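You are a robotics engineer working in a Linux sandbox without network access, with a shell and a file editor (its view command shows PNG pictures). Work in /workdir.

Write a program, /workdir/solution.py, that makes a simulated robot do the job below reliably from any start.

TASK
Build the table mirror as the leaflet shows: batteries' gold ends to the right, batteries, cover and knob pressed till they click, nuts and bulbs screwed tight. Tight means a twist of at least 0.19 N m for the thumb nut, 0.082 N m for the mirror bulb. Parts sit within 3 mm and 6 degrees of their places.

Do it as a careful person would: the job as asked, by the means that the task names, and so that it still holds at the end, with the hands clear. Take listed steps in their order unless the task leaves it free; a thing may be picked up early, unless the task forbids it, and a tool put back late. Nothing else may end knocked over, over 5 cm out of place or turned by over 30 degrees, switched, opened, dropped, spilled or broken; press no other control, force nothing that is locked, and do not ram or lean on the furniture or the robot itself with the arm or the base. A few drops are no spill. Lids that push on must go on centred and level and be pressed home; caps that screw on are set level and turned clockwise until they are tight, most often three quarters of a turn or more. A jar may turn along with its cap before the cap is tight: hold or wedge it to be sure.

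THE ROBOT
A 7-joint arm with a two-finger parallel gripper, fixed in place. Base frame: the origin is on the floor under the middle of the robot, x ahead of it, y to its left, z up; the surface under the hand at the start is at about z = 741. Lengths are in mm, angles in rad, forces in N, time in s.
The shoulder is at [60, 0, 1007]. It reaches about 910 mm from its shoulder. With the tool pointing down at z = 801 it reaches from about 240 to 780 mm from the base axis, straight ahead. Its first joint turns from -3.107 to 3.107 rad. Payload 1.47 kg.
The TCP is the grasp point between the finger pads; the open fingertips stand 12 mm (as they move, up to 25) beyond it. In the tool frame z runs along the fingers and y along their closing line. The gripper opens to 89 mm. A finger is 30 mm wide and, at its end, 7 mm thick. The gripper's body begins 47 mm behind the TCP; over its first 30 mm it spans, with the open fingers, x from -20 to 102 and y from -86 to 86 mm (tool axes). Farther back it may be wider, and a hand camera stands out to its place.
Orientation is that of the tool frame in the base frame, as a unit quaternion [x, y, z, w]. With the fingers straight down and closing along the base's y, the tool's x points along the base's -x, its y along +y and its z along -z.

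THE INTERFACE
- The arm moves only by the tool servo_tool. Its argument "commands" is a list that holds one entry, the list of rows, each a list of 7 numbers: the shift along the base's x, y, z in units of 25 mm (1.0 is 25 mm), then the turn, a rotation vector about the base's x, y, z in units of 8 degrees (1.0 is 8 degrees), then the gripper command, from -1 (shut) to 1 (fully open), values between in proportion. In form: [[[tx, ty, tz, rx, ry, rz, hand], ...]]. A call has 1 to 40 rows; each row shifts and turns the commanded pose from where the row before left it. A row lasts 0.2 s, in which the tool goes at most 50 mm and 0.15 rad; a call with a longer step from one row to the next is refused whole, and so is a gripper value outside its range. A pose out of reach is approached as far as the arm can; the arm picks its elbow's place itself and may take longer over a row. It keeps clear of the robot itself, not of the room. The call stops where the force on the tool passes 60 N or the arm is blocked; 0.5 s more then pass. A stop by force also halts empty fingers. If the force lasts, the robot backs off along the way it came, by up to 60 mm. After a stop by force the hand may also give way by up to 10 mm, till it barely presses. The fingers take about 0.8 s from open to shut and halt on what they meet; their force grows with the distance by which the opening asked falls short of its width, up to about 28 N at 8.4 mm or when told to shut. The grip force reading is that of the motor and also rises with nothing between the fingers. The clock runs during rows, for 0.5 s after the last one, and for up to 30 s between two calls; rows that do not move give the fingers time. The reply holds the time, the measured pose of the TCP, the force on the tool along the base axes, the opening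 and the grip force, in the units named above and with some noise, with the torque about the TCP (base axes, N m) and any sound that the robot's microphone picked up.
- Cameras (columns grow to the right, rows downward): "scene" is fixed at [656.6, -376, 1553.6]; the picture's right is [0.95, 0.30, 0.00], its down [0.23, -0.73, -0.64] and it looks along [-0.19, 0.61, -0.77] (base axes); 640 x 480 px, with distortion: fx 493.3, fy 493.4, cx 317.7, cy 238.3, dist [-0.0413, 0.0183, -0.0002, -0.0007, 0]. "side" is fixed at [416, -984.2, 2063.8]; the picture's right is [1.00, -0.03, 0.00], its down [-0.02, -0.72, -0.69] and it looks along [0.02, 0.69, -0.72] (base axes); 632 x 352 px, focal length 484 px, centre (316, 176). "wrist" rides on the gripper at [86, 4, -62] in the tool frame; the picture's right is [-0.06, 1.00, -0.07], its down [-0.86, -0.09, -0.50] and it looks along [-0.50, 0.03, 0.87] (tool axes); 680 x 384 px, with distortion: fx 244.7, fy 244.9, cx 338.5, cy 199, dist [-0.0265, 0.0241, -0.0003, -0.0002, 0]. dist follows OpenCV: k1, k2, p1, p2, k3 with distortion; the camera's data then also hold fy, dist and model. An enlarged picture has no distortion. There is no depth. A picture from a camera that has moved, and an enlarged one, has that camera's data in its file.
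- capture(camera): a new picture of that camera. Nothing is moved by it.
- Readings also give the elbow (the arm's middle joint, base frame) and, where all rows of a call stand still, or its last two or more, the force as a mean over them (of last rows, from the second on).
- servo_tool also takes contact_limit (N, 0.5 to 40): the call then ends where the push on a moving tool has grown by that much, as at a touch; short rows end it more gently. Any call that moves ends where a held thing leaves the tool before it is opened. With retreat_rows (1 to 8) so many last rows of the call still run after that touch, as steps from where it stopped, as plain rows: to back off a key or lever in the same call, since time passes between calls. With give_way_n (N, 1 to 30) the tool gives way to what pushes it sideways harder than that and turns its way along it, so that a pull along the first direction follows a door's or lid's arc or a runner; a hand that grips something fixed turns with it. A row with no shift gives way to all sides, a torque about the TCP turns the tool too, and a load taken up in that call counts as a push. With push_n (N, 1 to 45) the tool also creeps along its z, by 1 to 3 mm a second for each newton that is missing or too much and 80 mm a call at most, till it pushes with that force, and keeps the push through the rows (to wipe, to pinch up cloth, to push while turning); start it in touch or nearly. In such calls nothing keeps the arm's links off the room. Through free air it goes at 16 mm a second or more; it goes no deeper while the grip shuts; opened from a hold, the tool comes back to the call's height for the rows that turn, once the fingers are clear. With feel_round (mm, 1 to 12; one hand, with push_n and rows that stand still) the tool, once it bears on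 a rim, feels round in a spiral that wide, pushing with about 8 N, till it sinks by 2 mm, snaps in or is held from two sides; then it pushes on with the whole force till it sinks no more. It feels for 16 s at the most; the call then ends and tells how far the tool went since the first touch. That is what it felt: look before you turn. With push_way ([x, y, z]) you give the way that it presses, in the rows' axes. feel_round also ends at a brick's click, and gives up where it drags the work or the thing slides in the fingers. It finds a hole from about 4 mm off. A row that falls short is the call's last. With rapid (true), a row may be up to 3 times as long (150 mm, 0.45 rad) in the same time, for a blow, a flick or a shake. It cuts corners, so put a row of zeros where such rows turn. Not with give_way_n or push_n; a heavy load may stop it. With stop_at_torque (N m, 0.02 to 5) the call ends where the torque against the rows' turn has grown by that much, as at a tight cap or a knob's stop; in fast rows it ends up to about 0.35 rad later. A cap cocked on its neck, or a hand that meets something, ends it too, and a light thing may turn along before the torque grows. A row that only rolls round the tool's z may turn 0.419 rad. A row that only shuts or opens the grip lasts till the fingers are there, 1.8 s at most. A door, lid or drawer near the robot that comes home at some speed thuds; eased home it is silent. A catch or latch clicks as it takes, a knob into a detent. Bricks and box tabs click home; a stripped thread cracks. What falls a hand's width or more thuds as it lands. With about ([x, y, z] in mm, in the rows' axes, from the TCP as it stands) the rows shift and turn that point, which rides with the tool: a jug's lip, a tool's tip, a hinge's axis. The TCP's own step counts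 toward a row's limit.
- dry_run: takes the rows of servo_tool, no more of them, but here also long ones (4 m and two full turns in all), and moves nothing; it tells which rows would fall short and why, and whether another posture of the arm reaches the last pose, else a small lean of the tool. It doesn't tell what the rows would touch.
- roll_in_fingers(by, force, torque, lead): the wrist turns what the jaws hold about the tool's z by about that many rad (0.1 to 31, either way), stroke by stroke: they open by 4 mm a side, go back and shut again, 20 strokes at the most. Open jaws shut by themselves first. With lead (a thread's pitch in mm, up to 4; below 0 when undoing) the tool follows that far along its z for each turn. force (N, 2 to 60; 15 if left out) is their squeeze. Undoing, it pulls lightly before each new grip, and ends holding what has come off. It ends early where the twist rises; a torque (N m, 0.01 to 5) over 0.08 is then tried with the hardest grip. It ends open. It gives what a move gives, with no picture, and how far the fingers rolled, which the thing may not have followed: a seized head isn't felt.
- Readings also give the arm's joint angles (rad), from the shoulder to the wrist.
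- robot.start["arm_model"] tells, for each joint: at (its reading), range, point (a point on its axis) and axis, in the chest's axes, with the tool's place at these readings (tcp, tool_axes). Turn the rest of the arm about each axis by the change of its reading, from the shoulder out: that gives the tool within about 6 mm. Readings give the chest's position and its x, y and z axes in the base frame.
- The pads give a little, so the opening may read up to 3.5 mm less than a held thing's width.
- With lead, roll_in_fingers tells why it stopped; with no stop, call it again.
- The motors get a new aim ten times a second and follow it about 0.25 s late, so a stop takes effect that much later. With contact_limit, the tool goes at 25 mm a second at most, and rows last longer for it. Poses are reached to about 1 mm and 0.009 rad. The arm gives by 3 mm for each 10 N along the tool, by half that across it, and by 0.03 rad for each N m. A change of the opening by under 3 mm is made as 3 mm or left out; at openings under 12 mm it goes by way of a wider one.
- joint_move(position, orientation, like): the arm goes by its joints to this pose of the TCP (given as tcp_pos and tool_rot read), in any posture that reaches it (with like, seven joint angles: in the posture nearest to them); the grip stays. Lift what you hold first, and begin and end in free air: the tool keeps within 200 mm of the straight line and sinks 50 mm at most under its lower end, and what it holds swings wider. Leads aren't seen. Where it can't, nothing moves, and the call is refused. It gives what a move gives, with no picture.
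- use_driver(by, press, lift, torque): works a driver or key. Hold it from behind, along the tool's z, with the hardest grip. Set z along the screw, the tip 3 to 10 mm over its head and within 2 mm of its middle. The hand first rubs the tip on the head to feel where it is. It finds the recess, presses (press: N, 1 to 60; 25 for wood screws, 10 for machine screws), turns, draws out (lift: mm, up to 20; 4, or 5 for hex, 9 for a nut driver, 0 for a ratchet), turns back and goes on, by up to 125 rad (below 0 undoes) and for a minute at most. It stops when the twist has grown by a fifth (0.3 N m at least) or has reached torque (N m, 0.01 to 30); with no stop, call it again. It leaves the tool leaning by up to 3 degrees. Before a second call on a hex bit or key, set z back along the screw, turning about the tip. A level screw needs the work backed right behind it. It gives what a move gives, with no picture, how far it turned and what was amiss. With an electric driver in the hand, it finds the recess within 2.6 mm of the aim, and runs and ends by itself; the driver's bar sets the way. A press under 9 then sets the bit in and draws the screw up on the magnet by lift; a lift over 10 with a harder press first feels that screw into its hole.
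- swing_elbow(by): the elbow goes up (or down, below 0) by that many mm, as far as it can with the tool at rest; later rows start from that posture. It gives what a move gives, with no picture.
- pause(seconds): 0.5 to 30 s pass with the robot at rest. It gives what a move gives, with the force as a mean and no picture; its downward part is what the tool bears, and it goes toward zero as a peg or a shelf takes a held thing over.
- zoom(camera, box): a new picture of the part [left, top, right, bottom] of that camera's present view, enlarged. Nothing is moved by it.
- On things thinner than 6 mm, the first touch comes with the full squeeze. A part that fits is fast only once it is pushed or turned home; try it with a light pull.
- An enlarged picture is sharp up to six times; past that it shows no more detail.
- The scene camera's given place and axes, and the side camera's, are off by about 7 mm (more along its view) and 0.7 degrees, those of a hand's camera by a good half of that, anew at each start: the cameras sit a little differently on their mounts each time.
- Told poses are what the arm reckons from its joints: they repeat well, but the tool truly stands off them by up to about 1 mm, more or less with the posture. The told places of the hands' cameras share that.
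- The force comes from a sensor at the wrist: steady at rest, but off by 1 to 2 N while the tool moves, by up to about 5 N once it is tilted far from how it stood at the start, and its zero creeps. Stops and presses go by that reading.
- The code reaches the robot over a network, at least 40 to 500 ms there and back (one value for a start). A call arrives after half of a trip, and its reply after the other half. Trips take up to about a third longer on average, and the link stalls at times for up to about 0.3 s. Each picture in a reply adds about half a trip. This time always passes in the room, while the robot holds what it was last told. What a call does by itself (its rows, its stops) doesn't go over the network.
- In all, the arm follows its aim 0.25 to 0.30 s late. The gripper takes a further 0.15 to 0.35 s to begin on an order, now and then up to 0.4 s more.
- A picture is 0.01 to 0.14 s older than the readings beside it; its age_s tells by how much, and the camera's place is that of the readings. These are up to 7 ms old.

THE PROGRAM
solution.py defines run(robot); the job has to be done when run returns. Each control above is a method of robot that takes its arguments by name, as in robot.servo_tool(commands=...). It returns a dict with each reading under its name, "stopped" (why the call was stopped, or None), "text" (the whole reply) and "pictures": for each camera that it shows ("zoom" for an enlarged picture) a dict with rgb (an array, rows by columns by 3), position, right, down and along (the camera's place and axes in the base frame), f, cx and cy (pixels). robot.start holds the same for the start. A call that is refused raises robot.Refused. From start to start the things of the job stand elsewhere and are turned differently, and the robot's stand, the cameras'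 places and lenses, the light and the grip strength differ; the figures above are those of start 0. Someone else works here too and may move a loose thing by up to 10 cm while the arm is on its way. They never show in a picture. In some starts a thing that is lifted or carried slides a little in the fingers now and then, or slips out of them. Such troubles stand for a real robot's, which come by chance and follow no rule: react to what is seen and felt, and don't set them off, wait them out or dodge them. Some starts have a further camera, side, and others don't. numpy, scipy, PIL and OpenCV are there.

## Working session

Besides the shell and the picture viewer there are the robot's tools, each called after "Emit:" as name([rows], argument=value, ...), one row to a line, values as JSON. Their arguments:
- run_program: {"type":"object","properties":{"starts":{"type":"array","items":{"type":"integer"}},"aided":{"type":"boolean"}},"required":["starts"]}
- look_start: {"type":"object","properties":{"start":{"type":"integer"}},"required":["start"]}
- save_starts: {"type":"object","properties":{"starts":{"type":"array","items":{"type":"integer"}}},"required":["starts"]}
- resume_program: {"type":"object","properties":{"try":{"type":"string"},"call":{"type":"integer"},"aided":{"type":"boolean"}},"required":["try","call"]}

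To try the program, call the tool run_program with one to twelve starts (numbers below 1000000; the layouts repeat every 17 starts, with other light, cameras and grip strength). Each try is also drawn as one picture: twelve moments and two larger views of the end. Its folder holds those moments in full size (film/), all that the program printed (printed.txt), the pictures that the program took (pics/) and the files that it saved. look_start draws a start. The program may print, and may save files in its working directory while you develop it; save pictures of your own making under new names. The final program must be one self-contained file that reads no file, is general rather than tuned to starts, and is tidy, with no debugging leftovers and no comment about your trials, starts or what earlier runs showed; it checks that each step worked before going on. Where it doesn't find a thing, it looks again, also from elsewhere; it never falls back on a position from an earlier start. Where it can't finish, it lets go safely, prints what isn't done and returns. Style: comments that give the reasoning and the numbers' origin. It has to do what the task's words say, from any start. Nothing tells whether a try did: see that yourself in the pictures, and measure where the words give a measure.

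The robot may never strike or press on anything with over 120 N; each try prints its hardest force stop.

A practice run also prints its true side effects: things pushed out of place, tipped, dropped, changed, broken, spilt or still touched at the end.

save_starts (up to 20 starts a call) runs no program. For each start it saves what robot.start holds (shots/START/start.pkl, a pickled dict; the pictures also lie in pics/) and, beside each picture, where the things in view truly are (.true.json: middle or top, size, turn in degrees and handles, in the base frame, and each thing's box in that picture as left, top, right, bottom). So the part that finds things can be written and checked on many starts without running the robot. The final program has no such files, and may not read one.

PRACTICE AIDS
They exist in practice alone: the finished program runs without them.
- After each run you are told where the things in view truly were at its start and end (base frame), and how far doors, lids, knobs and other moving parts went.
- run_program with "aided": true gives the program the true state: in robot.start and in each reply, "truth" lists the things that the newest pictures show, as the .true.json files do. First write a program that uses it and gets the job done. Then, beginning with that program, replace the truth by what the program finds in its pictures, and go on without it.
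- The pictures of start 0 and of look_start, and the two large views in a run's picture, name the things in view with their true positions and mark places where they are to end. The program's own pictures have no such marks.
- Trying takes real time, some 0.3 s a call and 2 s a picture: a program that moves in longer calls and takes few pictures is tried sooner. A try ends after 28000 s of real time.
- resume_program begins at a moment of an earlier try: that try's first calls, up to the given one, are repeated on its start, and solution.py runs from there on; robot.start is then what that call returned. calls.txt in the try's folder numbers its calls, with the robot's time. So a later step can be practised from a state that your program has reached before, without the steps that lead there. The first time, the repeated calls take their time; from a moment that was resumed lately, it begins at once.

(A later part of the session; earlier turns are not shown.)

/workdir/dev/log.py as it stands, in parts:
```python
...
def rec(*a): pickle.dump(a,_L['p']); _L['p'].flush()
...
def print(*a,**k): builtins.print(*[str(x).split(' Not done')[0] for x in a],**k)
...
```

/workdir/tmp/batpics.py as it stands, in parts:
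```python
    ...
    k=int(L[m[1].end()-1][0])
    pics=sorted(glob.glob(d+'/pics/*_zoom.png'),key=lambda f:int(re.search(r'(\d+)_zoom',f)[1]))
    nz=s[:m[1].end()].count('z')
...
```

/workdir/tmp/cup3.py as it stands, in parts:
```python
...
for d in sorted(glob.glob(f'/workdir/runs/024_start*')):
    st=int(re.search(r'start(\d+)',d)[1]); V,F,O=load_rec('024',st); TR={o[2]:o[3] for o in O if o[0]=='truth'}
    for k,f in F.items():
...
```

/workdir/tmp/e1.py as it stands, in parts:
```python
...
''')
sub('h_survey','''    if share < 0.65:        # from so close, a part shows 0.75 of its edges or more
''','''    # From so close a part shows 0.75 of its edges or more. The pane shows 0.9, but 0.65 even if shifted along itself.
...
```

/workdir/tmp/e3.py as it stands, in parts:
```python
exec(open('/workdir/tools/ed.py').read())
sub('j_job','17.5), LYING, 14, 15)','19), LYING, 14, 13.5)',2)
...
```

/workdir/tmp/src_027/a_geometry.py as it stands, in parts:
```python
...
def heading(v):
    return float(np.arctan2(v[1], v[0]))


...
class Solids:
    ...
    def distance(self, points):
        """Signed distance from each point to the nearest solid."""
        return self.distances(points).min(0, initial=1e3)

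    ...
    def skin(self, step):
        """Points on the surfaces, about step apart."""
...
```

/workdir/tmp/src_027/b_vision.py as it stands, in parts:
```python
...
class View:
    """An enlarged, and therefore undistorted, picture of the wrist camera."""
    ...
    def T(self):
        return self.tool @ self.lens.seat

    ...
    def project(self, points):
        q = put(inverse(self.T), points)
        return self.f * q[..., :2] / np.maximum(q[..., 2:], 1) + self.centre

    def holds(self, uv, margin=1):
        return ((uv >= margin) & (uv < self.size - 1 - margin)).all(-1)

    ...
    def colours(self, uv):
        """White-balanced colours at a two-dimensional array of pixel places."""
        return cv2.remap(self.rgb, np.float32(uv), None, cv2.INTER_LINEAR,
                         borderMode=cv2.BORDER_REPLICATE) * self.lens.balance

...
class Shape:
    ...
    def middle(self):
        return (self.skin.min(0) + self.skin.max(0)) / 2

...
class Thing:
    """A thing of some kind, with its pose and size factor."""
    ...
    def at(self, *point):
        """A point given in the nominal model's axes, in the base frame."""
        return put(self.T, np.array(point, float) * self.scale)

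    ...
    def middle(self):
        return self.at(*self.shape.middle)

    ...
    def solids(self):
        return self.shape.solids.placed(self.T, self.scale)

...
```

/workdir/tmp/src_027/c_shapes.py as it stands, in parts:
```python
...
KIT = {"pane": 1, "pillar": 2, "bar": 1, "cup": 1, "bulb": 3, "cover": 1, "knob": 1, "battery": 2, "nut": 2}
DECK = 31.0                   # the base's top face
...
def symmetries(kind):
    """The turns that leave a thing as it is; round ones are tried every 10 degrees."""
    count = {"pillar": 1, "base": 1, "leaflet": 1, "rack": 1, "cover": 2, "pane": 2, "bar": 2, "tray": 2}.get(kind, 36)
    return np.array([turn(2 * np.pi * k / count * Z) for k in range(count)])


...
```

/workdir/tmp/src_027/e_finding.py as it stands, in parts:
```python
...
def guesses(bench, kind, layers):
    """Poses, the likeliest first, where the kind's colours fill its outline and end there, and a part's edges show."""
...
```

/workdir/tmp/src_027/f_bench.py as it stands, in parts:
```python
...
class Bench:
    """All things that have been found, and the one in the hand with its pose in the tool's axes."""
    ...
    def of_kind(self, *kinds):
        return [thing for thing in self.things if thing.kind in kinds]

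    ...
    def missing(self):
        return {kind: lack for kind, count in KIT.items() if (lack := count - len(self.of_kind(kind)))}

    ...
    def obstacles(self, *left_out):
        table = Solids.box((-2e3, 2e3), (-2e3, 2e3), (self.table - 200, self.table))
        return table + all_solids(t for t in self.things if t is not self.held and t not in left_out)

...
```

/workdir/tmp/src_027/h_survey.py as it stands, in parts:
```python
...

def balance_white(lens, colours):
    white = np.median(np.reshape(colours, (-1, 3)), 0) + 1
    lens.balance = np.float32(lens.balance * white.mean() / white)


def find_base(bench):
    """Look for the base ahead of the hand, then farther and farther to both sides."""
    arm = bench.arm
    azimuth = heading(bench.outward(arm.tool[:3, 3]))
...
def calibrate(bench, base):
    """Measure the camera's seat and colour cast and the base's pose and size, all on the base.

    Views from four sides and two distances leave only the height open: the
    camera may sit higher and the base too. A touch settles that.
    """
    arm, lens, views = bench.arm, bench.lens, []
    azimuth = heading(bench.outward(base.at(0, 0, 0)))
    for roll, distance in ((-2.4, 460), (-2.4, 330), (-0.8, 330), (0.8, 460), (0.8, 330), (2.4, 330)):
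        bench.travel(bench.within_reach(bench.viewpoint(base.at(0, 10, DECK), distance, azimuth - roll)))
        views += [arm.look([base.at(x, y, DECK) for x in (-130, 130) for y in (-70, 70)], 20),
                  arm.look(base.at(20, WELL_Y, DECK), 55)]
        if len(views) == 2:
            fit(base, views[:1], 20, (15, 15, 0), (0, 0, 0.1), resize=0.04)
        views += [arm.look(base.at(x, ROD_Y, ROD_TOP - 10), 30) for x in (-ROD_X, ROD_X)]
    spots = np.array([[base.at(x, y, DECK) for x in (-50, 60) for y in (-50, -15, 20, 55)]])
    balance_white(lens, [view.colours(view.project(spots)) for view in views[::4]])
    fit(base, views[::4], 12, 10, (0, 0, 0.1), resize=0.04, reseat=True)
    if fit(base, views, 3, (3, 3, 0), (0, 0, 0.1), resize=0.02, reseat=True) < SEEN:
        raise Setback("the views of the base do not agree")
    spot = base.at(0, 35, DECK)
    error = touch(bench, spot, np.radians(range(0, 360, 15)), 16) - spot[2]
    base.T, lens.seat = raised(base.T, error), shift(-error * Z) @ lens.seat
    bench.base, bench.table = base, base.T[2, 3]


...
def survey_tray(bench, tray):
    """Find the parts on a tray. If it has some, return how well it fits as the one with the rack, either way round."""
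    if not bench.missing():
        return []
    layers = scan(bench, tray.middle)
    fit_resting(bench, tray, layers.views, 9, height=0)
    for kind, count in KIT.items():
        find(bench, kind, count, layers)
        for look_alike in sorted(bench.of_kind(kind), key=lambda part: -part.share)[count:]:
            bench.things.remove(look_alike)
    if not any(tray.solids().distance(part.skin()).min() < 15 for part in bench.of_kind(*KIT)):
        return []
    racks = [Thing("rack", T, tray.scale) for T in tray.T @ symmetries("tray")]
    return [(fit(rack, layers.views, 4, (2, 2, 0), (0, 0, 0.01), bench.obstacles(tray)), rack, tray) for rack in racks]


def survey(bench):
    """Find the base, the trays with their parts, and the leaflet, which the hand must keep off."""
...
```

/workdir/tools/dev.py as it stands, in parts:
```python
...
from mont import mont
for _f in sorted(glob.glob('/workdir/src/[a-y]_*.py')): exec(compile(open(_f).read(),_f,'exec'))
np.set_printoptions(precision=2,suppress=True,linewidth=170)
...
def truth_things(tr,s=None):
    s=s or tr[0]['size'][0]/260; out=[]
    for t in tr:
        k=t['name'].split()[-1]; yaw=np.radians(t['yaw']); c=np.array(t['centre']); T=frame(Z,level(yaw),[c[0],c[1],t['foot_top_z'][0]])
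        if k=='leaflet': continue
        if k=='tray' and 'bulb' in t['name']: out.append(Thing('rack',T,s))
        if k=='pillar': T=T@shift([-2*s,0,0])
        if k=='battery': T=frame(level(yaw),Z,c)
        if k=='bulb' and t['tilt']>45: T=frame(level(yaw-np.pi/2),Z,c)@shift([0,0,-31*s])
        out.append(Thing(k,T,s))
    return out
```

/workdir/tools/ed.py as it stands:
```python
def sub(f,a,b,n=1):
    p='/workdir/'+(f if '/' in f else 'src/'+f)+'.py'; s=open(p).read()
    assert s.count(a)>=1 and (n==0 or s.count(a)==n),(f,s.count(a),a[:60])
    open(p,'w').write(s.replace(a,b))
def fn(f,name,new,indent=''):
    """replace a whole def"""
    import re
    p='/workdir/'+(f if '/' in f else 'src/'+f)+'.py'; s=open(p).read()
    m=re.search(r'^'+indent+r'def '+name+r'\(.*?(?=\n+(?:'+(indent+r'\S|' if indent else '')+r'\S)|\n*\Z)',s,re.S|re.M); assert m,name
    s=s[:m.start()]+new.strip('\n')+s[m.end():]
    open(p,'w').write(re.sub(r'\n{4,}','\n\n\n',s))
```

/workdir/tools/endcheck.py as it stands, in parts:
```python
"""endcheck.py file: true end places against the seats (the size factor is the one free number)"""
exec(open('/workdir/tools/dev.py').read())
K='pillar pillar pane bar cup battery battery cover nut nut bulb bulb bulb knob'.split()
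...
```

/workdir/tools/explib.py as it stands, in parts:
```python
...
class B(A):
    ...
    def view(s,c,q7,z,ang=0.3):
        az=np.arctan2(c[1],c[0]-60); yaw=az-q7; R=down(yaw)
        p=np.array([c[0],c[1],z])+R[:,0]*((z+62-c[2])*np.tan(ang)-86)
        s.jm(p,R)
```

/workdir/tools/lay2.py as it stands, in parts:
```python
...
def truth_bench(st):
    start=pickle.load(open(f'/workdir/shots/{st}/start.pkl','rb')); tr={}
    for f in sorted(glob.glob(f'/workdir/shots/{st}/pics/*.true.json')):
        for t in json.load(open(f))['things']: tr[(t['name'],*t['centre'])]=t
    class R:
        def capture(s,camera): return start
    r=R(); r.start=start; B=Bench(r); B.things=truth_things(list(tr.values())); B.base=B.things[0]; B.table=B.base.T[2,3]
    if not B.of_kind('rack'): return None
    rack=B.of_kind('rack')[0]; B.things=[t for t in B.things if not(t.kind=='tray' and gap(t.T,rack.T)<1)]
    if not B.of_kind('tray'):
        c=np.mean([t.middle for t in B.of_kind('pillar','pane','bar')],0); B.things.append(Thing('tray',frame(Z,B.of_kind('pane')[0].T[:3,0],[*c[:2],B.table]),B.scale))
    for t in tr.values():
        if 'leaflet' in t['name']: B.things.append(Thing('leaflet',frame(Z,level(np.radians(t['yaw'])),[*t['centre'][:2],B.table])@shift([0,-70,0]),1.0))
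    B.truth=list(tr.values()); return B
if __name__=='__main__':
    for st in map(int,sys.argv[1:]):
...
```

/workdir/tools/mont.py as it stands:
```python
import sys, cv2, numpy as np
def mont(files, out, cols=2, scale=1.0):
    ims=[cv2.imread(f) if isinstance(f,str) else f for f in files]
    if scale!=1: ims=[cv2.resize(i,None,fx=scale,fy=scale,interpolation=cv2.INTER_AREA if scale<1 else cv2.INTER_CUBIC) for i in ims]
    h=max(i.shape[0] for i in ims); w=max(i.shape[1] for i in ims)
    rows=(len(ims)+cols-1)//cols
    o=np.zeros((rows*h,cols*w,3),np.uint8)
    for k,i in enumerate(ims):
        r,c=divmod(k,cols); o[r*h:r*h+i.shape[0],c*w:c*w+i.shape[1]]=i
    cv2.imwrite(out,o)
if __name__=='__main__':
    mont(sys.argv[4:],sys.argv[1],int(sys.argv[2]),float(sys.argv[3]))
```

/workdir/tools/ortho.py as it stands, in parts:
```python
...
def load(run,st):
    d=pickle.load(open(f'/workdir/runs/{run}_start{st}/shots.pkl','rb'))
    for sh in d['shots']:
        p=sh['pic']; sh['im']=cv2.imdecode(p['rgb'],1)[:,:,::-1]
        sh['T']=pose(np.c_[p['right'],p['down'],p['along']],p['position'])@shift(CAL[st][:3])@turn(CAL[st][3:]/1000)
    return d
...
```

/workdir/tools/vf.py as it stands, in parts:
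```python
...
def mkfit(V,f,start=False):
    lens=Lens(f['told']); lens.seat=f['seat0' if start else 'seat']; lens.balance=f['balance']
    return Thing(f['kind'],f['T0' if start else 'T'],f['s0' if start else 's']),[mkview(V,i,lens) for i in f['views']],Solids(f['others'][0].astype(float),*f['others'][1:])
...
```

View /workdir/tmp/a.png

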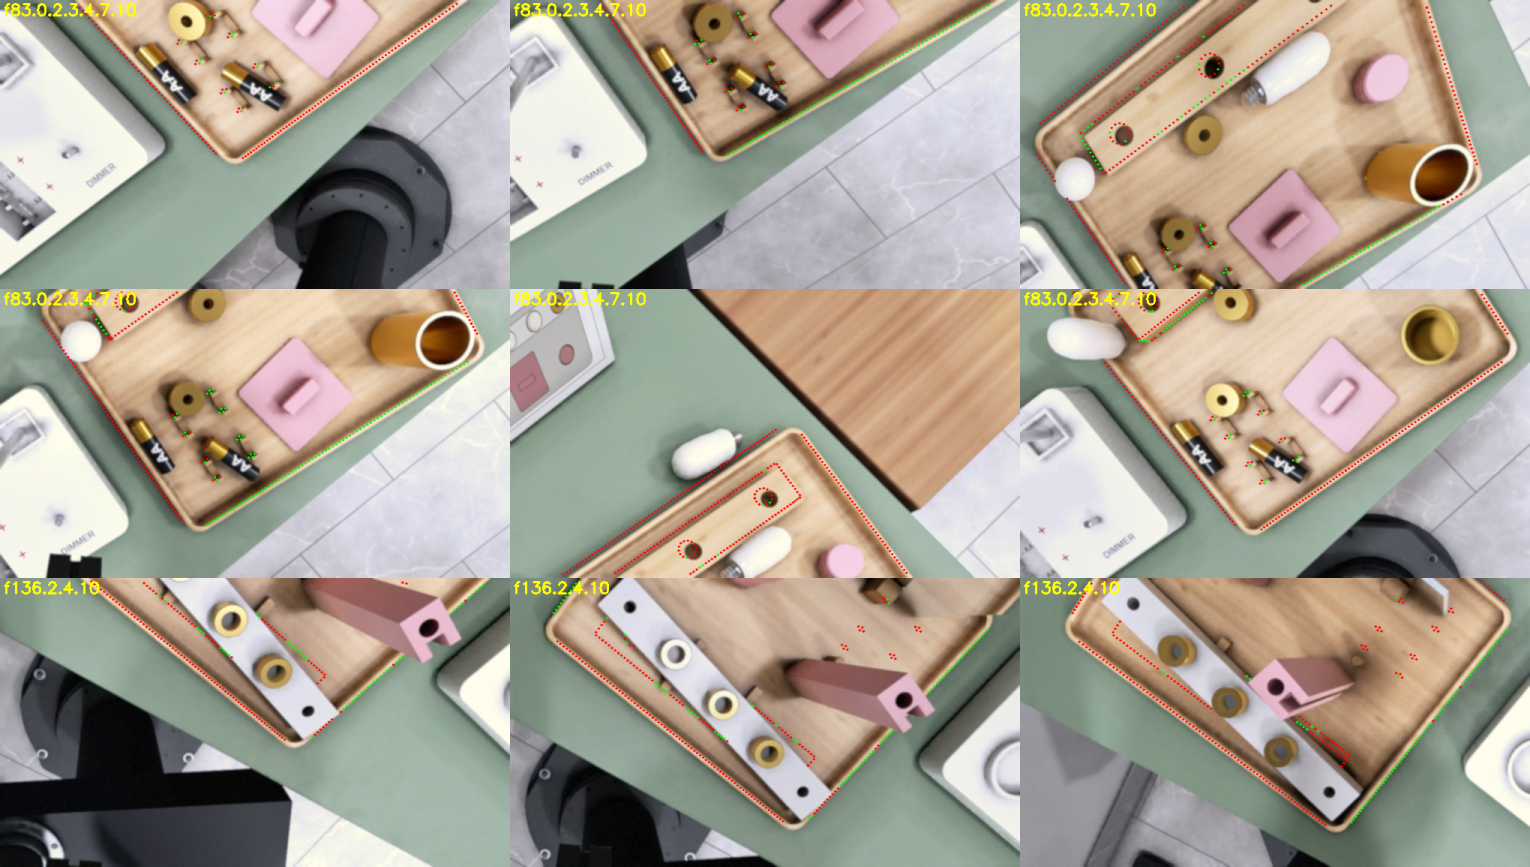

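```bash
cd /workdir && cat > tools/rec_head.py <<'E'
exec(open('/workdir/tools/vf.py').read().split("if __name__")[0])
def load_head(d):
    """the records up to the first mount"""
    V={};F={}; f=open(d+'/rec.pkl','rb')
    while True:
        try: r=pickle.load(f)
        except Exception: break
        if r[0]=='view': V[r[1]]=r[2:]
        elif r[0]=='fit': F[r[1]]=r[2]
        elif r[0]=='state': break
    return V,F
E
cat > tmp/wb.py <<'E'
exec(open('/workdir/tools/rec_head.py').read())
for d in sorted(glob.glob('/workdir/runs/02[2469]_*')):
    V,F=load_head(d)
    fs=[f for f in F.values() if f['kind']=='base' and len(f['views'])==24]
    if not fs: continue
    base,vs,_=mkfit(V,fs[0]); bal=vs[0].lens.balance.copy(); vs[0].lens.balance=np.ones(3,'f4')
    spots=np.array([[base.at(x,y,DECK) for x in(-50,60) for y in(-50,-15,20,55)]])
    def med(k):
        c=np.concatenate([v.colours(v.project(spots))[v.holds(v.project(spots))] for v in vs[k::4]]); return np.median(c,0)
    ab=lambda c:-np.diff(np.log(c+6))
    print(d[-12:].ljust(13),'wide',med(0).round(),ab(med(0)),'well',med(1).round(),ab(med(1)))
E
python3 tmp/wb.py
```

```text
/022_start64  wide [189. 174. 177.] [ 0.08 -0.02] well [174. 159. 161.] [ 0.09 -0.01]
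/022_start68  wide [201. 187. 196.] [ 0.07 -0.05] well [192. 179. 189.] [ 0.07 -0.05]
/022_start69  wide [206. 204. 199.] [0.01 0.02] well [182. 181. 175.] [0.01 0.03]
/022_start70  wide [194. 177. 177.] [0.09 0.  ] well [181. 166. 164.] [0.08 0.01]
/022_start71  wide [199. 200. 193.] [-0.    0.03] well [195. 195. 186.] [-0.    0.05]
/022_start72  wide [207. 214. 196.] [-0.03  0.09] well [200. 204. 186.] [-0.02  0.09]
/022_start73  wide [195. 188. 185.] [0.03 0.02] well [183. 176. 172.] [0.04 0.02]
/022_start75  wide [204. 226. 208.] [-0.1   0.08] well [188. 208. 189.] [-0.1   0.09]
/022_start78  wide [217. 202. 199.] [0.07 0.01] well [216. 201. 196.] [0.07 0.02]
/022_start79  wide [215. 201. 204.] [ 0.07 -0.02] well [211. 198. 200.] [ 0.06 -0.01]
/022_start82  wide [219. 217. 205.] [0.01 0.06] well [206. 203. 191.] [0.01 0.06]
024_start135  wide [183. 190. 174.] [-0.04  0.09] well [173. 177. 160.] [-0.02  0.1 ]
/024_start74  wide [204. 201. 190.] [0.02 0.06] well [194. 188. 174.] [0.03 0.08]
/024_start76  wide [215. 205. 220.] [ 0.05 -0.07] well [197. 185. 197.] [ 0.06 -0.06]
/024_start77  wide [218. 209. 188.] [0.04 0.1 ] well [203. 192. 172.] [0.05 0.1 ]
/024_start80  wide [221. 217. 231.] [ 0.02 -0.06] well [204. 200. 211.] [ 0.02 -0.05]
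/024_start81  wide [209. 199. 198.] [0.05 0.  ] well [199. 188. 187.] [0.05 0.  ]
/024_start83  wide [196. 208. 195.] [-0.05  0.06] well [189. 199. 185.] [-0.05  0.07]
/024_start89  wide [200. 187. 188.] [ 0.06 -0.01] well [197. 183. 183.] [ 0.07 -0.  ]
/024_start90  wide [184. 181. 166.] [0.01 0.08] well [185. 181. 168.] [0.02 0.07]
/024_start92  wide [216. 213. 200.] [0.02 0.06] well [205. 201. 189.] [0.02 0.06]
/024_start99  wide [218. 220. 208.] [-0.01  0.05] well [197. 195. 185.] [0.01 0.05]
026_start320  wide [205. 192. 189.] [0.06 0.02] well [194. 181. 175.] [0.07 0.03]
029_start329  wide [207. 232. 254.] [-0.11 -0.09] well [191. 214. 248.] [-0.11 -0.14]
```

```bash
cd /workdir && ls runs/027_start329/pics | head -12; cat runs/027_start329/pics/00[1-2]_wrist.json | head -50 | tr -d ' \n' | cut -c1-900; echo; cat $(ls runs/027_start329/pics/*_zoom.json | head -1) | tr -d ' \n'; df -h /workdir | tail -1
```

```text
000_scene.json
000_scene.png
000_side.json
000_side.png
000_wrist.json
000_wrist.png
001_wrist.json
001_wrist.png
005_zoom.json
005_zoom.png
007_zoom.json
007_zoom.png
{"position":[234.3,307.9,1064.0],"right":[-0.0676,0.9973,-0.0299],"down":[0.8893,0.0738,0.4513],"along":[0.4524,0.0039,-0.8919],"f":261.7,"cx":354.3,"cy":200.3,"fy":261.6,"dist":[-0.0261,0.0021,-0.0018,-0.0013,0],"model":"radial","age_s":0.138}

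{"position":[403.4,390.7,1221.3],"right":[0.8008,-0.5991,0.0046],"down":[-0.599,-0.8005,0.0176],"along":[-0.0069,-0.0169,-0.9998],"f":247.7,"cx":352.9,"cy":199.1,"age_s":0.127}/dev/vda        252G   16G   66G  19% /
```

Emit:
save_starts(starts=[314,315,316,317,318,319,320,321,322,323,324,325,326,327,328,329,330,331,332,333])

```text
shots/314: start.pkl, pics/000_scene.true.json, pics/000_wrist.true.json, pics/000_side.true.json
shots/315: start.pkl, pics/000_scene.true.json, pics/000_wrist.true.json, pics/000_side.true.json
shots/316: start.pkl, pics/000_scene.true.json, pics/000_wrist.true.json, pics/000_side.true.json
shots/317: start.pkl, pics/000_scene.true.json, pics/000_wrist.true.json, pics/000_side.true.json
shots/318: start.pkl, pics/000_scene.true.json, pics/000_wrist.true.json, pics/000_side.true.json
shots/319: start.pkl, pics/000_scene.true.json, pics/000_wrist.true.json, pics/000_side.true.json
shots/320: start.pkl, pics/000_scene.true.json, pics/000_wrist.true.json, pics/000_side.true.json
shots/321: start.pkl, pics/000_scene.true.json, pics/000_wrist.true.json, pics/000_side.true.json
shots/322: start.pkl, pics/000_scene.true.json, pics/000_wrist.true.json, pics/000_side.true.json
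shots/323: start.pkl, pics/000_scene.true.json, pics/000_wrist.true.json, pics/000_side.true.json
shots/324: start.pkl, pics/000_scene.true.json, pics/000_wrist.true.json, pics/000_side.true.json
shots/325: start.pkl, pics/000_scene.true.json, pics/000_wrist.true.json, pics/000_side.true.json
shots/326: start.pkl, pics/000_scene.true.json, pics/000_wrist.true.json, pics/000_side.true.json
shots/327: start.pkl, pics/000_scene.true.json, pics/000_wrist.true.json, pics/000_side.true.json
shots/328: start.pkl, pics/000_scene.true.json, pics/000_wrist.true.json, pics/000_side.true.json
shots/329: start.pkl, pics/000_scene.true.json, pics/000_wrist.true.json, pics/000_side.true.json
shots/330: start.pkl, pics/000_scene.true.json, pics/000_wrist.true.json, pics/000_side.true.json
shots/331: start.pkl, pics/000_scene.true.json, pics/000_wrist.true.json, pics/000_side.true.json
shots/332: start.pkl, pics/000_scene.true.json, pics/000_wrist.true.json, pics/000_side.true.json
shots/333: start.pkl, pics/000_scene.true.json, pics/000_wrist.true.json, pics/000_side.true.json
```

Emit:
save_starts(starts=[334,335])

```text
shots/334: start.pkl, pics/000_scene.true.json, pics/000_wrist.true.json, pics/000_side.true.json
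shots/335: start.pkl, pics/000_scene.true.json, pics/000_wrist.true.json, pics/000_side.true.json
```

```bash
cd /workdir && cat > tools/replay.py <<'E'
"""replay.py [-v] [-old] rundir...: the survey again, on a run's own pictures, against the true places"""
import sys
_s=open('/workdir/tools/dev.py').read()
exec(_s.replace('/workdir/src/','/workdir/tmp/src_027/') if '-old' in sys.argv else _s)
import json,re
VERB='-v' in sys.argv
class Done(Exception): pass
_fit,_find,_search=fit,find,search
LOG=[]
def fit(t,vs,*a,**k):
    sh=_fit(t,vs,*a,**k); LOG.append((t.kind,sh,t.T.copy(),t.scale,vs))
    if VERB and (t.kind in('base','tray','rack') or len(vs)==2): print('  fit',len(LOG)-1,t.kind,vs[0].id,len(vs),'%.2f'%sh,t.middle.round(1))
    return sh
def find(B,kind,*a,**k):
    r=_find(B,kind,*a,**k)
    if VERB and (r or k): print(' find',kind,[(t.middle.round().tolist(),round(t.share,2)) for t in r])
    return r
def setup(d,tint=None):
    st=int(re.search(r'start(\d+)',d)[1]); start=pickle.load(open(f'/workdir/shots/{st}/start.pkl','rb'))
    truth={}
    for f in glob.glob(f'/workdir/shots/{st}/pics/*.true.json'):
        for t in json.load(open(f))['things']: truth[t['name'],tuple(t['centre'])]=t
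    truth=list(truth.values())
    class R:
        def capture(s,camera): return start
    r=R(); r.start=start; B=Bench(r); arm=B.arm
    pics=iter(sorted(glob.glob(d+'/pics/*_zoom.png'),key=lambda f:int(re.search(r'(\d+)_zoom',f)[1])))
    def look(*a):
        f=next(pics); p=json.load(open(f[:-3]+'json')); p['rgb']=cv2.imread(f)[:,:,::-1]
        if tint is not None: p['rgb']=np.clip(p['rgb']*np.float32(tint),0,255)
        v=View(p,B.lens,arm.opening); v.id=f.split('/')[-1][:-9]; return v
    arm.look=look; arm.glide=B.travel=lambda *a,**k:None
    def touch_(B,spot,*a):
        arm.opening=0; b=[t for t in truth if t['name'].endswith('base')][0]; s=b['size'][0]/260
        return (b['foot_top_z'][0]+b['centre'][2]-95.7*s+b['foot_top_z'][1]-191.4*s)/3+DECK*s-0.3
    globals()['touch']=touch_
    return B,truth
def report(d,B,truth):
    err=[]
    for t in truth:
        k=t['name'].split()[-1]; k='rack' if t['name'].startswith('bulb and') else k
        if k in KIT or k in('rack','tray'): err.append((min([np.hypot(*(o.middle-t['centre'])[:2]) for o in B.of_kind(k)]+[999]),k))
    sh=[round(x[1],2) for x in LOG if x[0]=='rack']; low=min(B.of_kind(*KIT),key=lambda t:t.share)
    print(d[-12:],'missing',B.missing(),'worst %.1f %s'%max(err),'rack err',[round(e,1) for e,k in err if k=='rack'],'shares',sorted(sh)[::-1][:4],'tray',[round(x[1],2) for x in LOG if x[0]=='tray' and len(x[4])==12],'lowest %s %.2f'%(low.kind,low.share),flush=True)
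if __name__=='__main__' and sys.argv[0].endswith('replay.py'):
    if not VERB:
        def search(B,k): raise Done
    for d in [a for a in sys.argv[1:] if a[0]!='-']:
        B,truth=setup(d); LOG.clear()
        try: survey(B)
        except Done: pass
        except Setback as e: print('SETBACK',e)
        report(d,B,truth)
E
timeout 550 python3 tools/replay.py -v -old runs/027_start329 2>&1 | sed 's/np.float64//g' | grep -v "\[\]$" | cut -c1-150 | awk '!/tray 0[0-9]+ 4 0\.[0-3]/ && !/base 005/' | head -70
```

```text
 find base [([420.0, 285.0, 843.0], 0.72)]
  fit 8 base 007 1 0.80 [415.4 297.3 842.6]
  fit 9 base 007 6 0.83 [416.3 290.3 842.4]
  fit 10 base 007 24 0.84 [416.3 290.3 842.4]
  fit 11 tray 048 4 0.77 [134.2 462.4 743.3]
  fit 12 tray 048 4 0.73 [649.9  82.6 743.3]
  fit 13 tray 048 4 0.46 [679.6  86.6 744.7]
  fit 15 tray 048 4 0.42 [ 92.1 420.4 744.9]
  fit 16 tray 048 4 0.41 [ 92.1 501.9 743.4]
  fit 17 tray 048 4 0.50 [132.4 432.8 745. ]
  fit 25 tray 048 4 0.41 [187.4 410.8 744.1]
  fit 26 tray 048 4 0.46 [644.   47.5 744.6]
 find tray [([134.0, 462.0, 743.0], 0.77), ([650.0, 83.0, 743.0], 0.73)]
 find leaflet [([740.0, 423.0, 871.0], 0.96)]
  fit 35 tray 057 12 0.52 [650.5  82.2 743.3]
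 find cup [([667.0, -35.0, 771.0], 0.88)]
 find bulb [([793.0, 140.0, 752.0], 0.93), ([607.0, 219.0, 777.0], 0.91), ([711.0, 84.0, 758.0], 0.88)]
 find cover [([604.0, 32.0, 751.0], 0.78)]
 find knob [([723.0, 10.0, 751.0], 0.75)]
 find battery [([538.0, 72.0, 750.0], 0.7), ([533.0, 140.0, 750.0], 0.68)]
 find nut [([580.0, 123.0, 751.0], 0.9), ([659.0, 128.0, 751.0], 0.71)]
  fit 85 rack 057 12 0.40 [650.4  82.5 745.6]
  fit 86 rack 057 12 0.53 [649.9  81.2 745.6]
  fit 87 tray 078 12 0.77 [137.1 460.8 743.3]
 find pane [([195.0, 523.0, 806.0], 0.97)]
 find pillar [([168.0, 412.0, 811.0], 0.94), ([116.0, 505.0, 811.0], 0.92)]
 find bar [([90.0, 400.0, 767.0], 0.88)]
  fit 141 rack 078 12 0.69 [137.2 460.9 745.7]
  fit 142 rack 078 12 0.56 [137.7 461.3 745.7]
  fit 143 base 099 2 0.00 [416.3 290.3 838.2]
  fit 144 base 105 1 0.00 [416.3 290.3 838.2]
  fit 145 base 106 1 0.79 [416.2 289.9 838.2]
027_start329 missing {} worst 638.6 tray rack err [] shares [0.69, 0.56, 0.53, 0.4] tray [0.52, 0.77] lowest battery 0.68
```

```bash
cd /workdir && export OMP_NUM_THREADS=1 OPENBLAS_NUM_THREADS=1 && (python3 tools/replay.py -old runs/025_start* > tmp/rp_old_a.txt 2>&1 & python3 tools/replay.py -old runs/027_start32[5-9] runs/027_start33* > tmp/rp_old_b.txt 2>&1; wait); cat tmp/rp_old_?.txt | sed -E 's/np.float64\(([^)]*)\)/\1/g'
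```

```text
025_start314 missing {} worst 1.4 bulb rack err [0.6] shares [0.89, 0.72, 0.64, 0.59] tray [0.8, 0.91] lowest knob 0.79
025_start315 missing {} worst 2.8 nut rack err [] shares [0.96, 0.69, 0.63, 0.61] tray [0.84, 0.92] lowest knob 0.74
025_start316 missing {} worst 1.3 bulb rack err [1.0] shares [0.96, 0.69, 0.62, 0.61] tray [0.9, 0.86] lowest battery 0.75
025_start317 missing {} worst 1.3 battery rack err [] shares [0.97, 0.66, 0.65, 0.62] tray [0.94, 0.84] lowest knob 0.79
025_start318 missing {} worst 1.0 cup rack err [0.1] shares [0.97, 0.74, 0.63, 0.62] tray [0.95, 0.85] lowest knob 0.75
025_start319 missing {} worst 1.6 battery rack err [1.0] shares [0.99, 0.73, 0.62, 0.6] tray [0.95, 0.81] lowest pillar 0.70
025_start320 missing {} worst 1.7 pane rack err [] shares [0.91, 0.62, 0.58, 0.55] tray [0.81, 0.91] lowest knob 0.75
025_start321 missing {} worst 1.5 bulb rack err [0.5] shares [0.97, 0.74, 0.64, 0.6] tray [0.95, 0.87] lowest battery 0.79
025_start322 missing {} worst 0.9 cover rack err [] shares [0.94, 0.66, 0.6, 0.58] tray [0.94, 0.84] lowest knob 0.76
025_start323 missing {} worst 1.8 knob rack err [0.4] shares [0.93, 0.68, 0.6, 0.59] tray [0.84, 0.96] lowest knob 0.66
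025_start324 missing {} worst 1.1 battery rack err [] shares [0.95, 0.67, 0.61, 0.59] tray [0.92, 0.78] lowest knob 0.78
027_start325 missing {} worst 1.1 cover rack err [0.9] shares [0.97, 0.71, 0.64, 0.61] tray [0.84, 0.93] lowest knob 0.81
027_start326 missing {} worst 1.6 cup rack err [] shares [0.96, 0.74, 0.62, 0.62] tray [0.82, 0.94] lowest battery 0.67
027_start327 missing {} worst 1.1 bar rack err [] shares [0.95, 0.68, 0.6, 0.57] tray [0.8, 0.86] lowest knob 0.70
027_start328 missing {} worst 2.5 cup rack err [0.5] shares [0.87, 0.74, 0.63, 0.56] tray [0.69, 0.84] lowest battery 0.68
027_start329 missing {} worst 638.6 tray rack err [] shares [0.69, 0.56, 0.53, 0.4] tray [0.52, 0.77] lowest battery 0.68
027_start330 missing {'nut': 1} worst 68.6 nut rack err [] shares [0.97, 0.75, 0.63, 0.62] tray [0.95, 0.81] lowest battery 0.67
027_start331 missing {} worst 2.7 tray rack err [] shares [0.93, 0.69, 0.6, 0.59] tray [0.81, 0.93] lowest battery 0.73
027_start332 missing {} worst 1.8 battery rack err [] shares [0.98, 0.7, 0.65, 0.62] tray [0.85, 0.94] lowest knob 0.82
027_start333 missing {} worst 4.7 pane rack err [1.0] shares [0.94, 0.7, 0.65, 0.6] tray [0.81, 0.87] lowest pane 0.74
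027_start334 missing {} worst 1.6 nut rack err [0.1] shares [0.95, 0.64, 0.63, 0.6] tray [0.9, 0.84] lowest knob 0.82
Traceback (most recent call last):
  File "/workdir/tools/replay.py", line 53, in <module>
    report(d,B,truth)
    ~~~~~~^^^^^^^^^^^
  File "/workdir/tools/replay.py", line 43, in report
    sh=[round(x[1],2) for x in LOG if x[0]=='rack']; low=min(B.of_kind(*KIT),key=lambda t:t.share)
                                                         ~~~^^^^^^^^^^^^^^^^^^^^^^^^^^^^^^^^^^^^^^
ValueError: min() iterable argument is empty
```

```bash
cd /workdir && cat > tmp/e4.py <<'E'
exec(open('/workdir/tools/ed.py').read())
fn('h_survey','balance_white','''
def balance_white(lens, colours):
    """Take these colours, as seen with the present balance, to be white. Overexposed ones have lost their cast."""
    raw = colours / lens.balance
    peak = raw.max(1)
    white = np.median(raw[peak <= max(np.percentile(peak, 20), 240)], 0) + 1
    lens.balance = np.float32(white.mean() / white)
''')
sub('h_survey','''    balance_white(lens, [view.colours(view.project(spots)) for view in views[::4]])
''','''    balance_white(lens, np.concatenate([view.colours(uv := view.project(spots))[view.holds(uv)] for view in views]))
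''')
E
python3 tmp/e4.py; export OMP_NUM_THREADS=1 OPENBLAS_NUM_THREADS=1; (python3 tools/replay.py runs/027_start329 runs/029_start329 runs/027_start328 & python3 tools/replay.py -v runs/027_start335 2>&1 | head -30 | cut -c1-150; wait) | sed -E 's/np.float64\(([^)]*)\)/\1/g'; head -70 runs/027_start335/calls.txt | awk '{printf "%s", substr($4,1,1)}'
```

```text
027_start329 missing {'battery': 1} worst 69.5 battery rack err [] shares [0.95, 0.71, 0.62, 0.6] tray [0.92, 0.83] lowest battery 0.71
029_start329 missing {'battery': 1} worst 69.0 battery rack err [] shares [0.95, 0.71, 0.62, 0.61] tray [0.92, 0.83] lowest battery 0.73
027_start328 missing {} worst 2.5 cup rack err [0.6] shares [0.88, 0.74, 0.63, 0.56] tray [0.76, 0.84] lowest battery 0.68
  fit 0 base 004 1 0.42 [467.8 216.9 834.6]
  fit 1 base 004 1 0.78 [467.9 217.1 834.5]
  fit 2 base 004 1 0.37 [754.4 243.3 837.4]
  fit 3 base 004 1 0.38 [751.3 247.8 836.4]
  fit 4 base 004 1 0.22 [513.7 234.6 838.1]
  fit 5 base 004 1 0.21 [452.4 326.2 834.9]
  fit 6 base 004 1 0.21 [523.9 279.3 838.5]
  fit 7 base 004 1 0.23 [421.6 149.3 832.2]
 find base [([468.0, 217.0, 834.0], 0.78)]
  fit 8 base 007 1 0.85 [473.9 223.3 834.4]
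  fit 9 base 007 6 0.88 [469.4 221.1 833.7]
  fit 10 base 007 24 0.88 [469.4 221.  833.7]
  fit 11 tray 046 4 0.83 [627.6 -47.9 747.4]
  fit 12 tray 046 4 0.83 [259.4 451.9 749.8]
  fit 13 tray 046 4 0.53 [311.8 486.4 749.7]
  fit 14 tray 046 4 0.47 [ 854.2 -285.9  748.9]
  fit 15 tray 046 4 0.46 [615.7 -69.7 748.6]
  fit 16 tray 046 4 0.43 [287.  452.4 749.3]
  fit 17 tray 046 4 0.40 [315.2 364.5 748.5]
  fit 18 tray 046 4 0.48 [231.9 456.9 748.6]
  fit 19 tray 046 4 0.40 [ 858.9 -257.5  748.8]
  fit 20 tray 046 4 0.44 [ 661.2 -112.1  747.8]
  fit 21 tray 046 4 0.38 [338.8 481.2 749.9]
  fit 22 tray 046 4 0.33 [565.4 -81.4 749.1]
  fit 23 tray 046 4 0.24 [377.9 530.2 749. ]
  fit 24 tray 046 4 0.38 [169.8 386.3 749. ]
  fit 25 tray 046 4 0.34 [706.1  -5.9 749.1]
  fit 26 tray 046 4 0.47 [637.9 -21.1 749.1]
 find tray [([259.0, 452.0, 750.0], 0.83), ([628.0, -48.0, 747.0], 0.83)]
 find leaflet [([796.0, 177.0, 875.0], 0.96)]
csjzjzzzzjzzzzjzzzzjzzzzjzzzzjzzzzsjsssjzjzjzjzjzzjzzjzzjzzjzzjzzjzzjz
```

```bash
cd /workdir && cat > tmp/bt.py <<'E'
exec(open('/workdir/tools/replay.py').read().split("if __name__")[0])
d=sys.argv[1]; kind=sys.argv[2]
B,truth=setup(d); _f2=find
def find(B,k,count,layers,*a,**kw):
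    n=len(LOG); r=_f2(B,k,count,layers,*a,**kw)
    if k==kind and r:
        print([t['centre'] for t in truth if t['name'].endswith(kind)])
        for x in LOG[n:]: print('%.2f'%x[1],Thing(k,x[2],x[3]).middle,np.degrees(heading(x[2][:3,2])).round())
        print('guesses'); 
        for g in itertools.islice(guesses(B,k,layers),16): print(g.middle,np.degrees(heading(g.T[:3,2])).round(),min(o.solids().distance([g.middle])[0] for o in B.things if o not in r).round(1))
        pickle.dump(([(v.rgb,v.f,v.centre,v.told,v.width) for v in layers.views]),open('/tmp/v.pkl','wb'))
        raise Done
    return r
try: survey(B)
except Done: pass
E
OMP_NUM_THREADS=1 python3 tmp/bt.py runs/027_start329 battery
```

```text
[[534.0, 141.0, 749.0], [539.0, 72.0, 749.0]]
0.71 [538.36  71.64 749.75] 68.0
0.58 [533.7  140.78 750.33] 47.0
0.57 [521.99 130.12 749.81] -133.0
0.52 [532.49  56.9  749.51] -111.0
guesses
[537.8   72.01 749.77] 69.0 7.6
[533.8  140.01 749.77] 43.0 7.6
[523.8  128.01 749.77] -126.0 7.6
[533.8   56.01 749.77] -109.0 7.6
```

```bash
cd /workdir && python3 - <<'E'
import sys,glob,re,cv2
sys.path.insert(0,'tools'); from mont import mont
fs=[f for f in sorted(glob.glob('runs/027_start329/pics/*_zoom.png'),key=lambda f:int(re.search(r'(\d+)_zoom',f)[1])) if 690<=int(re.search(r'(\d+)_zoom',f)[1])<=776]
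print(len(fs)); ims=[]
for f in fs[:42]:
    im=cv2.imread(f); cv2.putText(im,f.split('/')[-1][:3],(5,50),0,1.8,(0,0,255),4); ims.append(im)
mont(ims,'tmp/a.png',6,0.37)
E
```

```text
39
```

View /workdir/tmp/a.png

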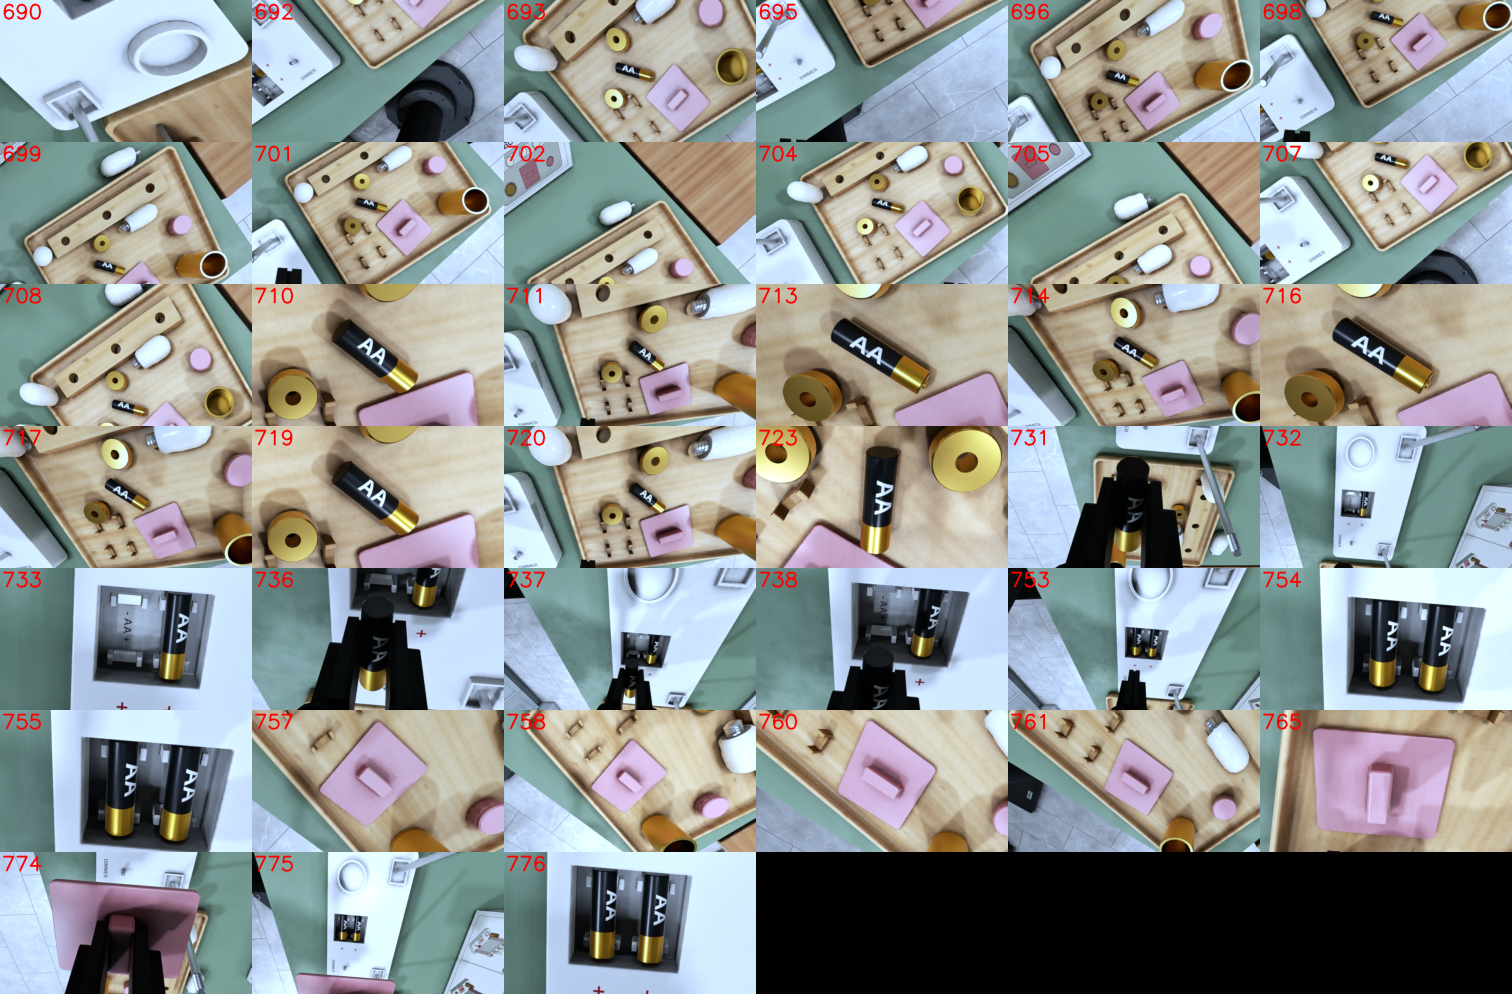

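```bash
cd /workdir && cat > tools/pp.py <<'E'
"""pp.py rundir first last cols scale: a run's own pictures"""
import sys,glob,re,cv2
sys.path.insert(0,'/workdir/tools'); from mont import mont
n=lambda f:int(re.search(r'(\d+)_zoom',f)[1])
fs=[f for f in sorted(glob.glob(f'/workdir/runs/{sys.argv[1]}/pics/*_zoom.png'),key=n) if int(sys.argv[2])<=n(f)<=int(sys.argv[3])]
ims=[]
for f in fs[::int((sys.argv[6:]or[1])[0])]:
    im=cv2.imread(f); cv2.putText(im,str(n(f)),(5,50),0,1.8,(0,0,255),4); ims.append(im)
mont(ims,'/workdir/tmp/a.png',int(sys.argv[4]),float(sys.argv[5])); print(len(ims))
E
python3 tools/pp.py 027_start329 785 850 6 0.37; python3 - <<'E'
import glob,re,json,numpy as np
n=lambda f:int(re.search(r'(\d+)_zoom',f)[1])
fs=sorted(glob.glob('/workdir/runs/027_start329/pics/*_zoom.json'),key=n)
out=[];last=None
for f in fs:
    if not(97<n(f)<600 or 835<n(f)<1020): continue
    p=json.load(open(f)); e=np.array(p['position'])
    if last is not None and np.linalg.norm(e-last)<1: continue
    last=e; r=np.array(p['along'])+(340-p['cx'])/p['f']*np.array(p['right'])+(192-p['cy'])/p['f']*np.array(p['down'])
    q=e+r*(767-e[2])/r[2]; out.append((n(f),q[:2],e[2]))
for k in range(0,len(out),6): print(out[k][0],np.mean([o[1] for o in out[k:k+6]],0).round(-1),''.join('c' if o[2]<980 else '-' for o in out[k:k+6]),end=' | ')
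E
```

```text
30
99 [ 90. 300.] ------ | 127 [120. 340.] ------ | 150 [ 80. 340.] ------ | 177 [ 70. 350.] ------ | 196 [180. 310.] ------ | 215 [150. 460.] ------ | 234 [ 30. 470.] ------ | 259 [240. 360.] ------ | 284 [400. 280.] ------ | 309 [380. 170.] ------ | 324 [620. 100.] ------ | 340 [650. 140.] ------ | 359 [630. 150.] ------ | 378 [590.  70.] ------ | 396 [640.  60.] -ccc-- | 412 [580.  50.] ------ | 431 [450. 270.] ------ | 450 [370.  50.] ------ | 469 [360.  20.] ------ | 491 [310. 100.] ------ | 510 [ 400. -200.] ------ | 531 [ 440. -130.] ------ | 549 [220. 370.] ------ | 568 [270. 320.] ----cc | 591 [550. 150.] c----- | 850 [610. 150.] ------ | 869 [580.  90.] ------ | 884 [630.  80.] ---cc- | 902 [660. -70.] ------ | 918 [360.  80.] ------ | 936 [490. 350.] ------ | 954 [360. 100.] ------ | 975 [400.  60.] --cc-- | 993 [350. 270.] ------ | 1013 [ 290. -140.] --- | 
```

View /workdir/tmp/a.png

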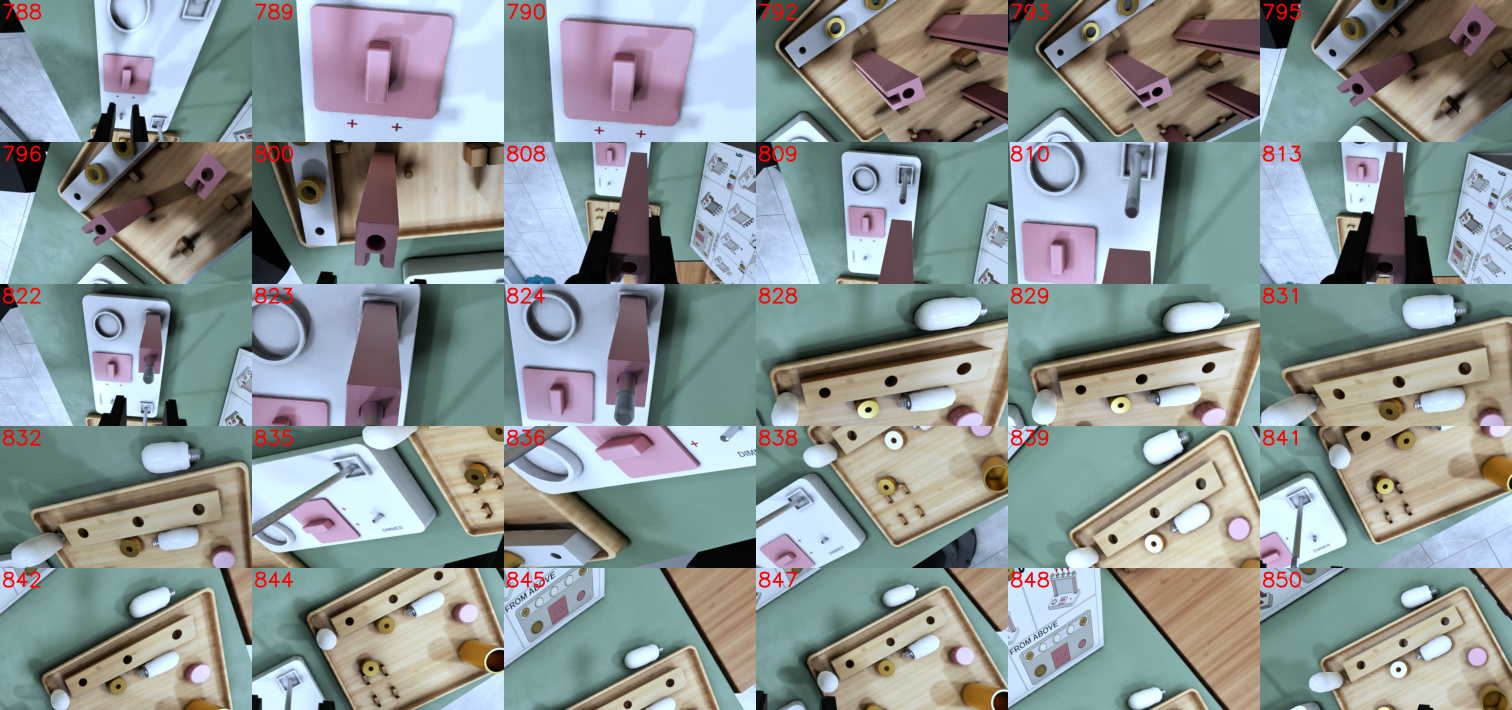

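```bash
cd /workdir && cat > tmp/e5.py <<'E'
exec(open('/workdir/tools/ed.py').read())
sub('h_survey','''    if not any(tray.solids().distance(part.skin()).min() < 15 for part in bench.of_kind(*KIT)):
        return []
    racks = [Thing("rack", T, tray.scale) for T in tray.T @ symmetries("tray")]
    return [(fit(rack, layers.views, 4, (2, 2, 0), (0, 0, 0.01), bench.obstacles(tray)), rack, tray) for rack in racks]
''','''    on_it = [part.kind for part in bench.of_kind(*KIT) if tray.solids().distance(part.skin()).min() < 15]
    hint = 0.1 * (on_it.count("battery") + on_it.count("bulb"))     # the rack and its cradles are for these
    racks = [Thing("rack", T, tray.scale) for T in tray.T @ symmetries("tray") if on_it]
    return [(hint + fit(rack, layers.views, 4, (2, 2, 0), (0, 0, 0.01), bench.obstacles(tray)), rack, tray) for rack in racks]
''')
E
python3 tmp/e5.py; cat > tmp/tint.py <<'E'
exec(open('/workdir/tools/replay.py').read().split("if __name__")[0])
def search(B,k): raise Done
for d,white in eval(sys.argv[1]):
    d='runs/'+d
    B,truth=setup(d); vs=[]; lk=B.arm.look
    B.arm.look=lambda *a:(vs.append(lk()),vs[-1])[1]
    calibrate(B,find_base(B)); B.lens.balance=np.ones(3,'f4')
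    sp=np.array([[B.base.at(x,y,DECK) for x in(-50,60) for y in(-50,-15,20,55)]])
    now=np.median(np.concatenate([v.colours(v.project(sp))[0] for v in vs[1::4]]),0)
    for w in white:
        B,truth=setup(d,np.array(w)/now); LOG.clear()
        try: survey(B)
        except Done: pass
        except Setback as e: print('SETBACK',e)
        print(w,end=' ')
        try: report(d,B,truth)
        except ValueError: print(d,'diverged')
E
export OMP_NUM_THREADS=1 OPENBLAS_NUM_THREADS=1
W='[(280,235,205),(225,275,225),(215,240,290),(275,270,255),(140,135,130)]'
(python3 tmp/tint.py "[(d,$W) for d in ('027_start328','027_start326','025_start323')]" > tmp/ti_a.txt 2>&1 & python3 tmp/tint.py "[(d,$W) for d in ('027_start331','025_start319','025_start314')]" > tmp/ti_b.txt 2>&1; wait); cat tmp/ti_?.txt | sed -E 's/np.float64\(([^)]*)\)/\1/g'
```

```text
Still running in the background as job /tmp/bash_jobs.1000/f603fff25fc5 (pid 21678).
```

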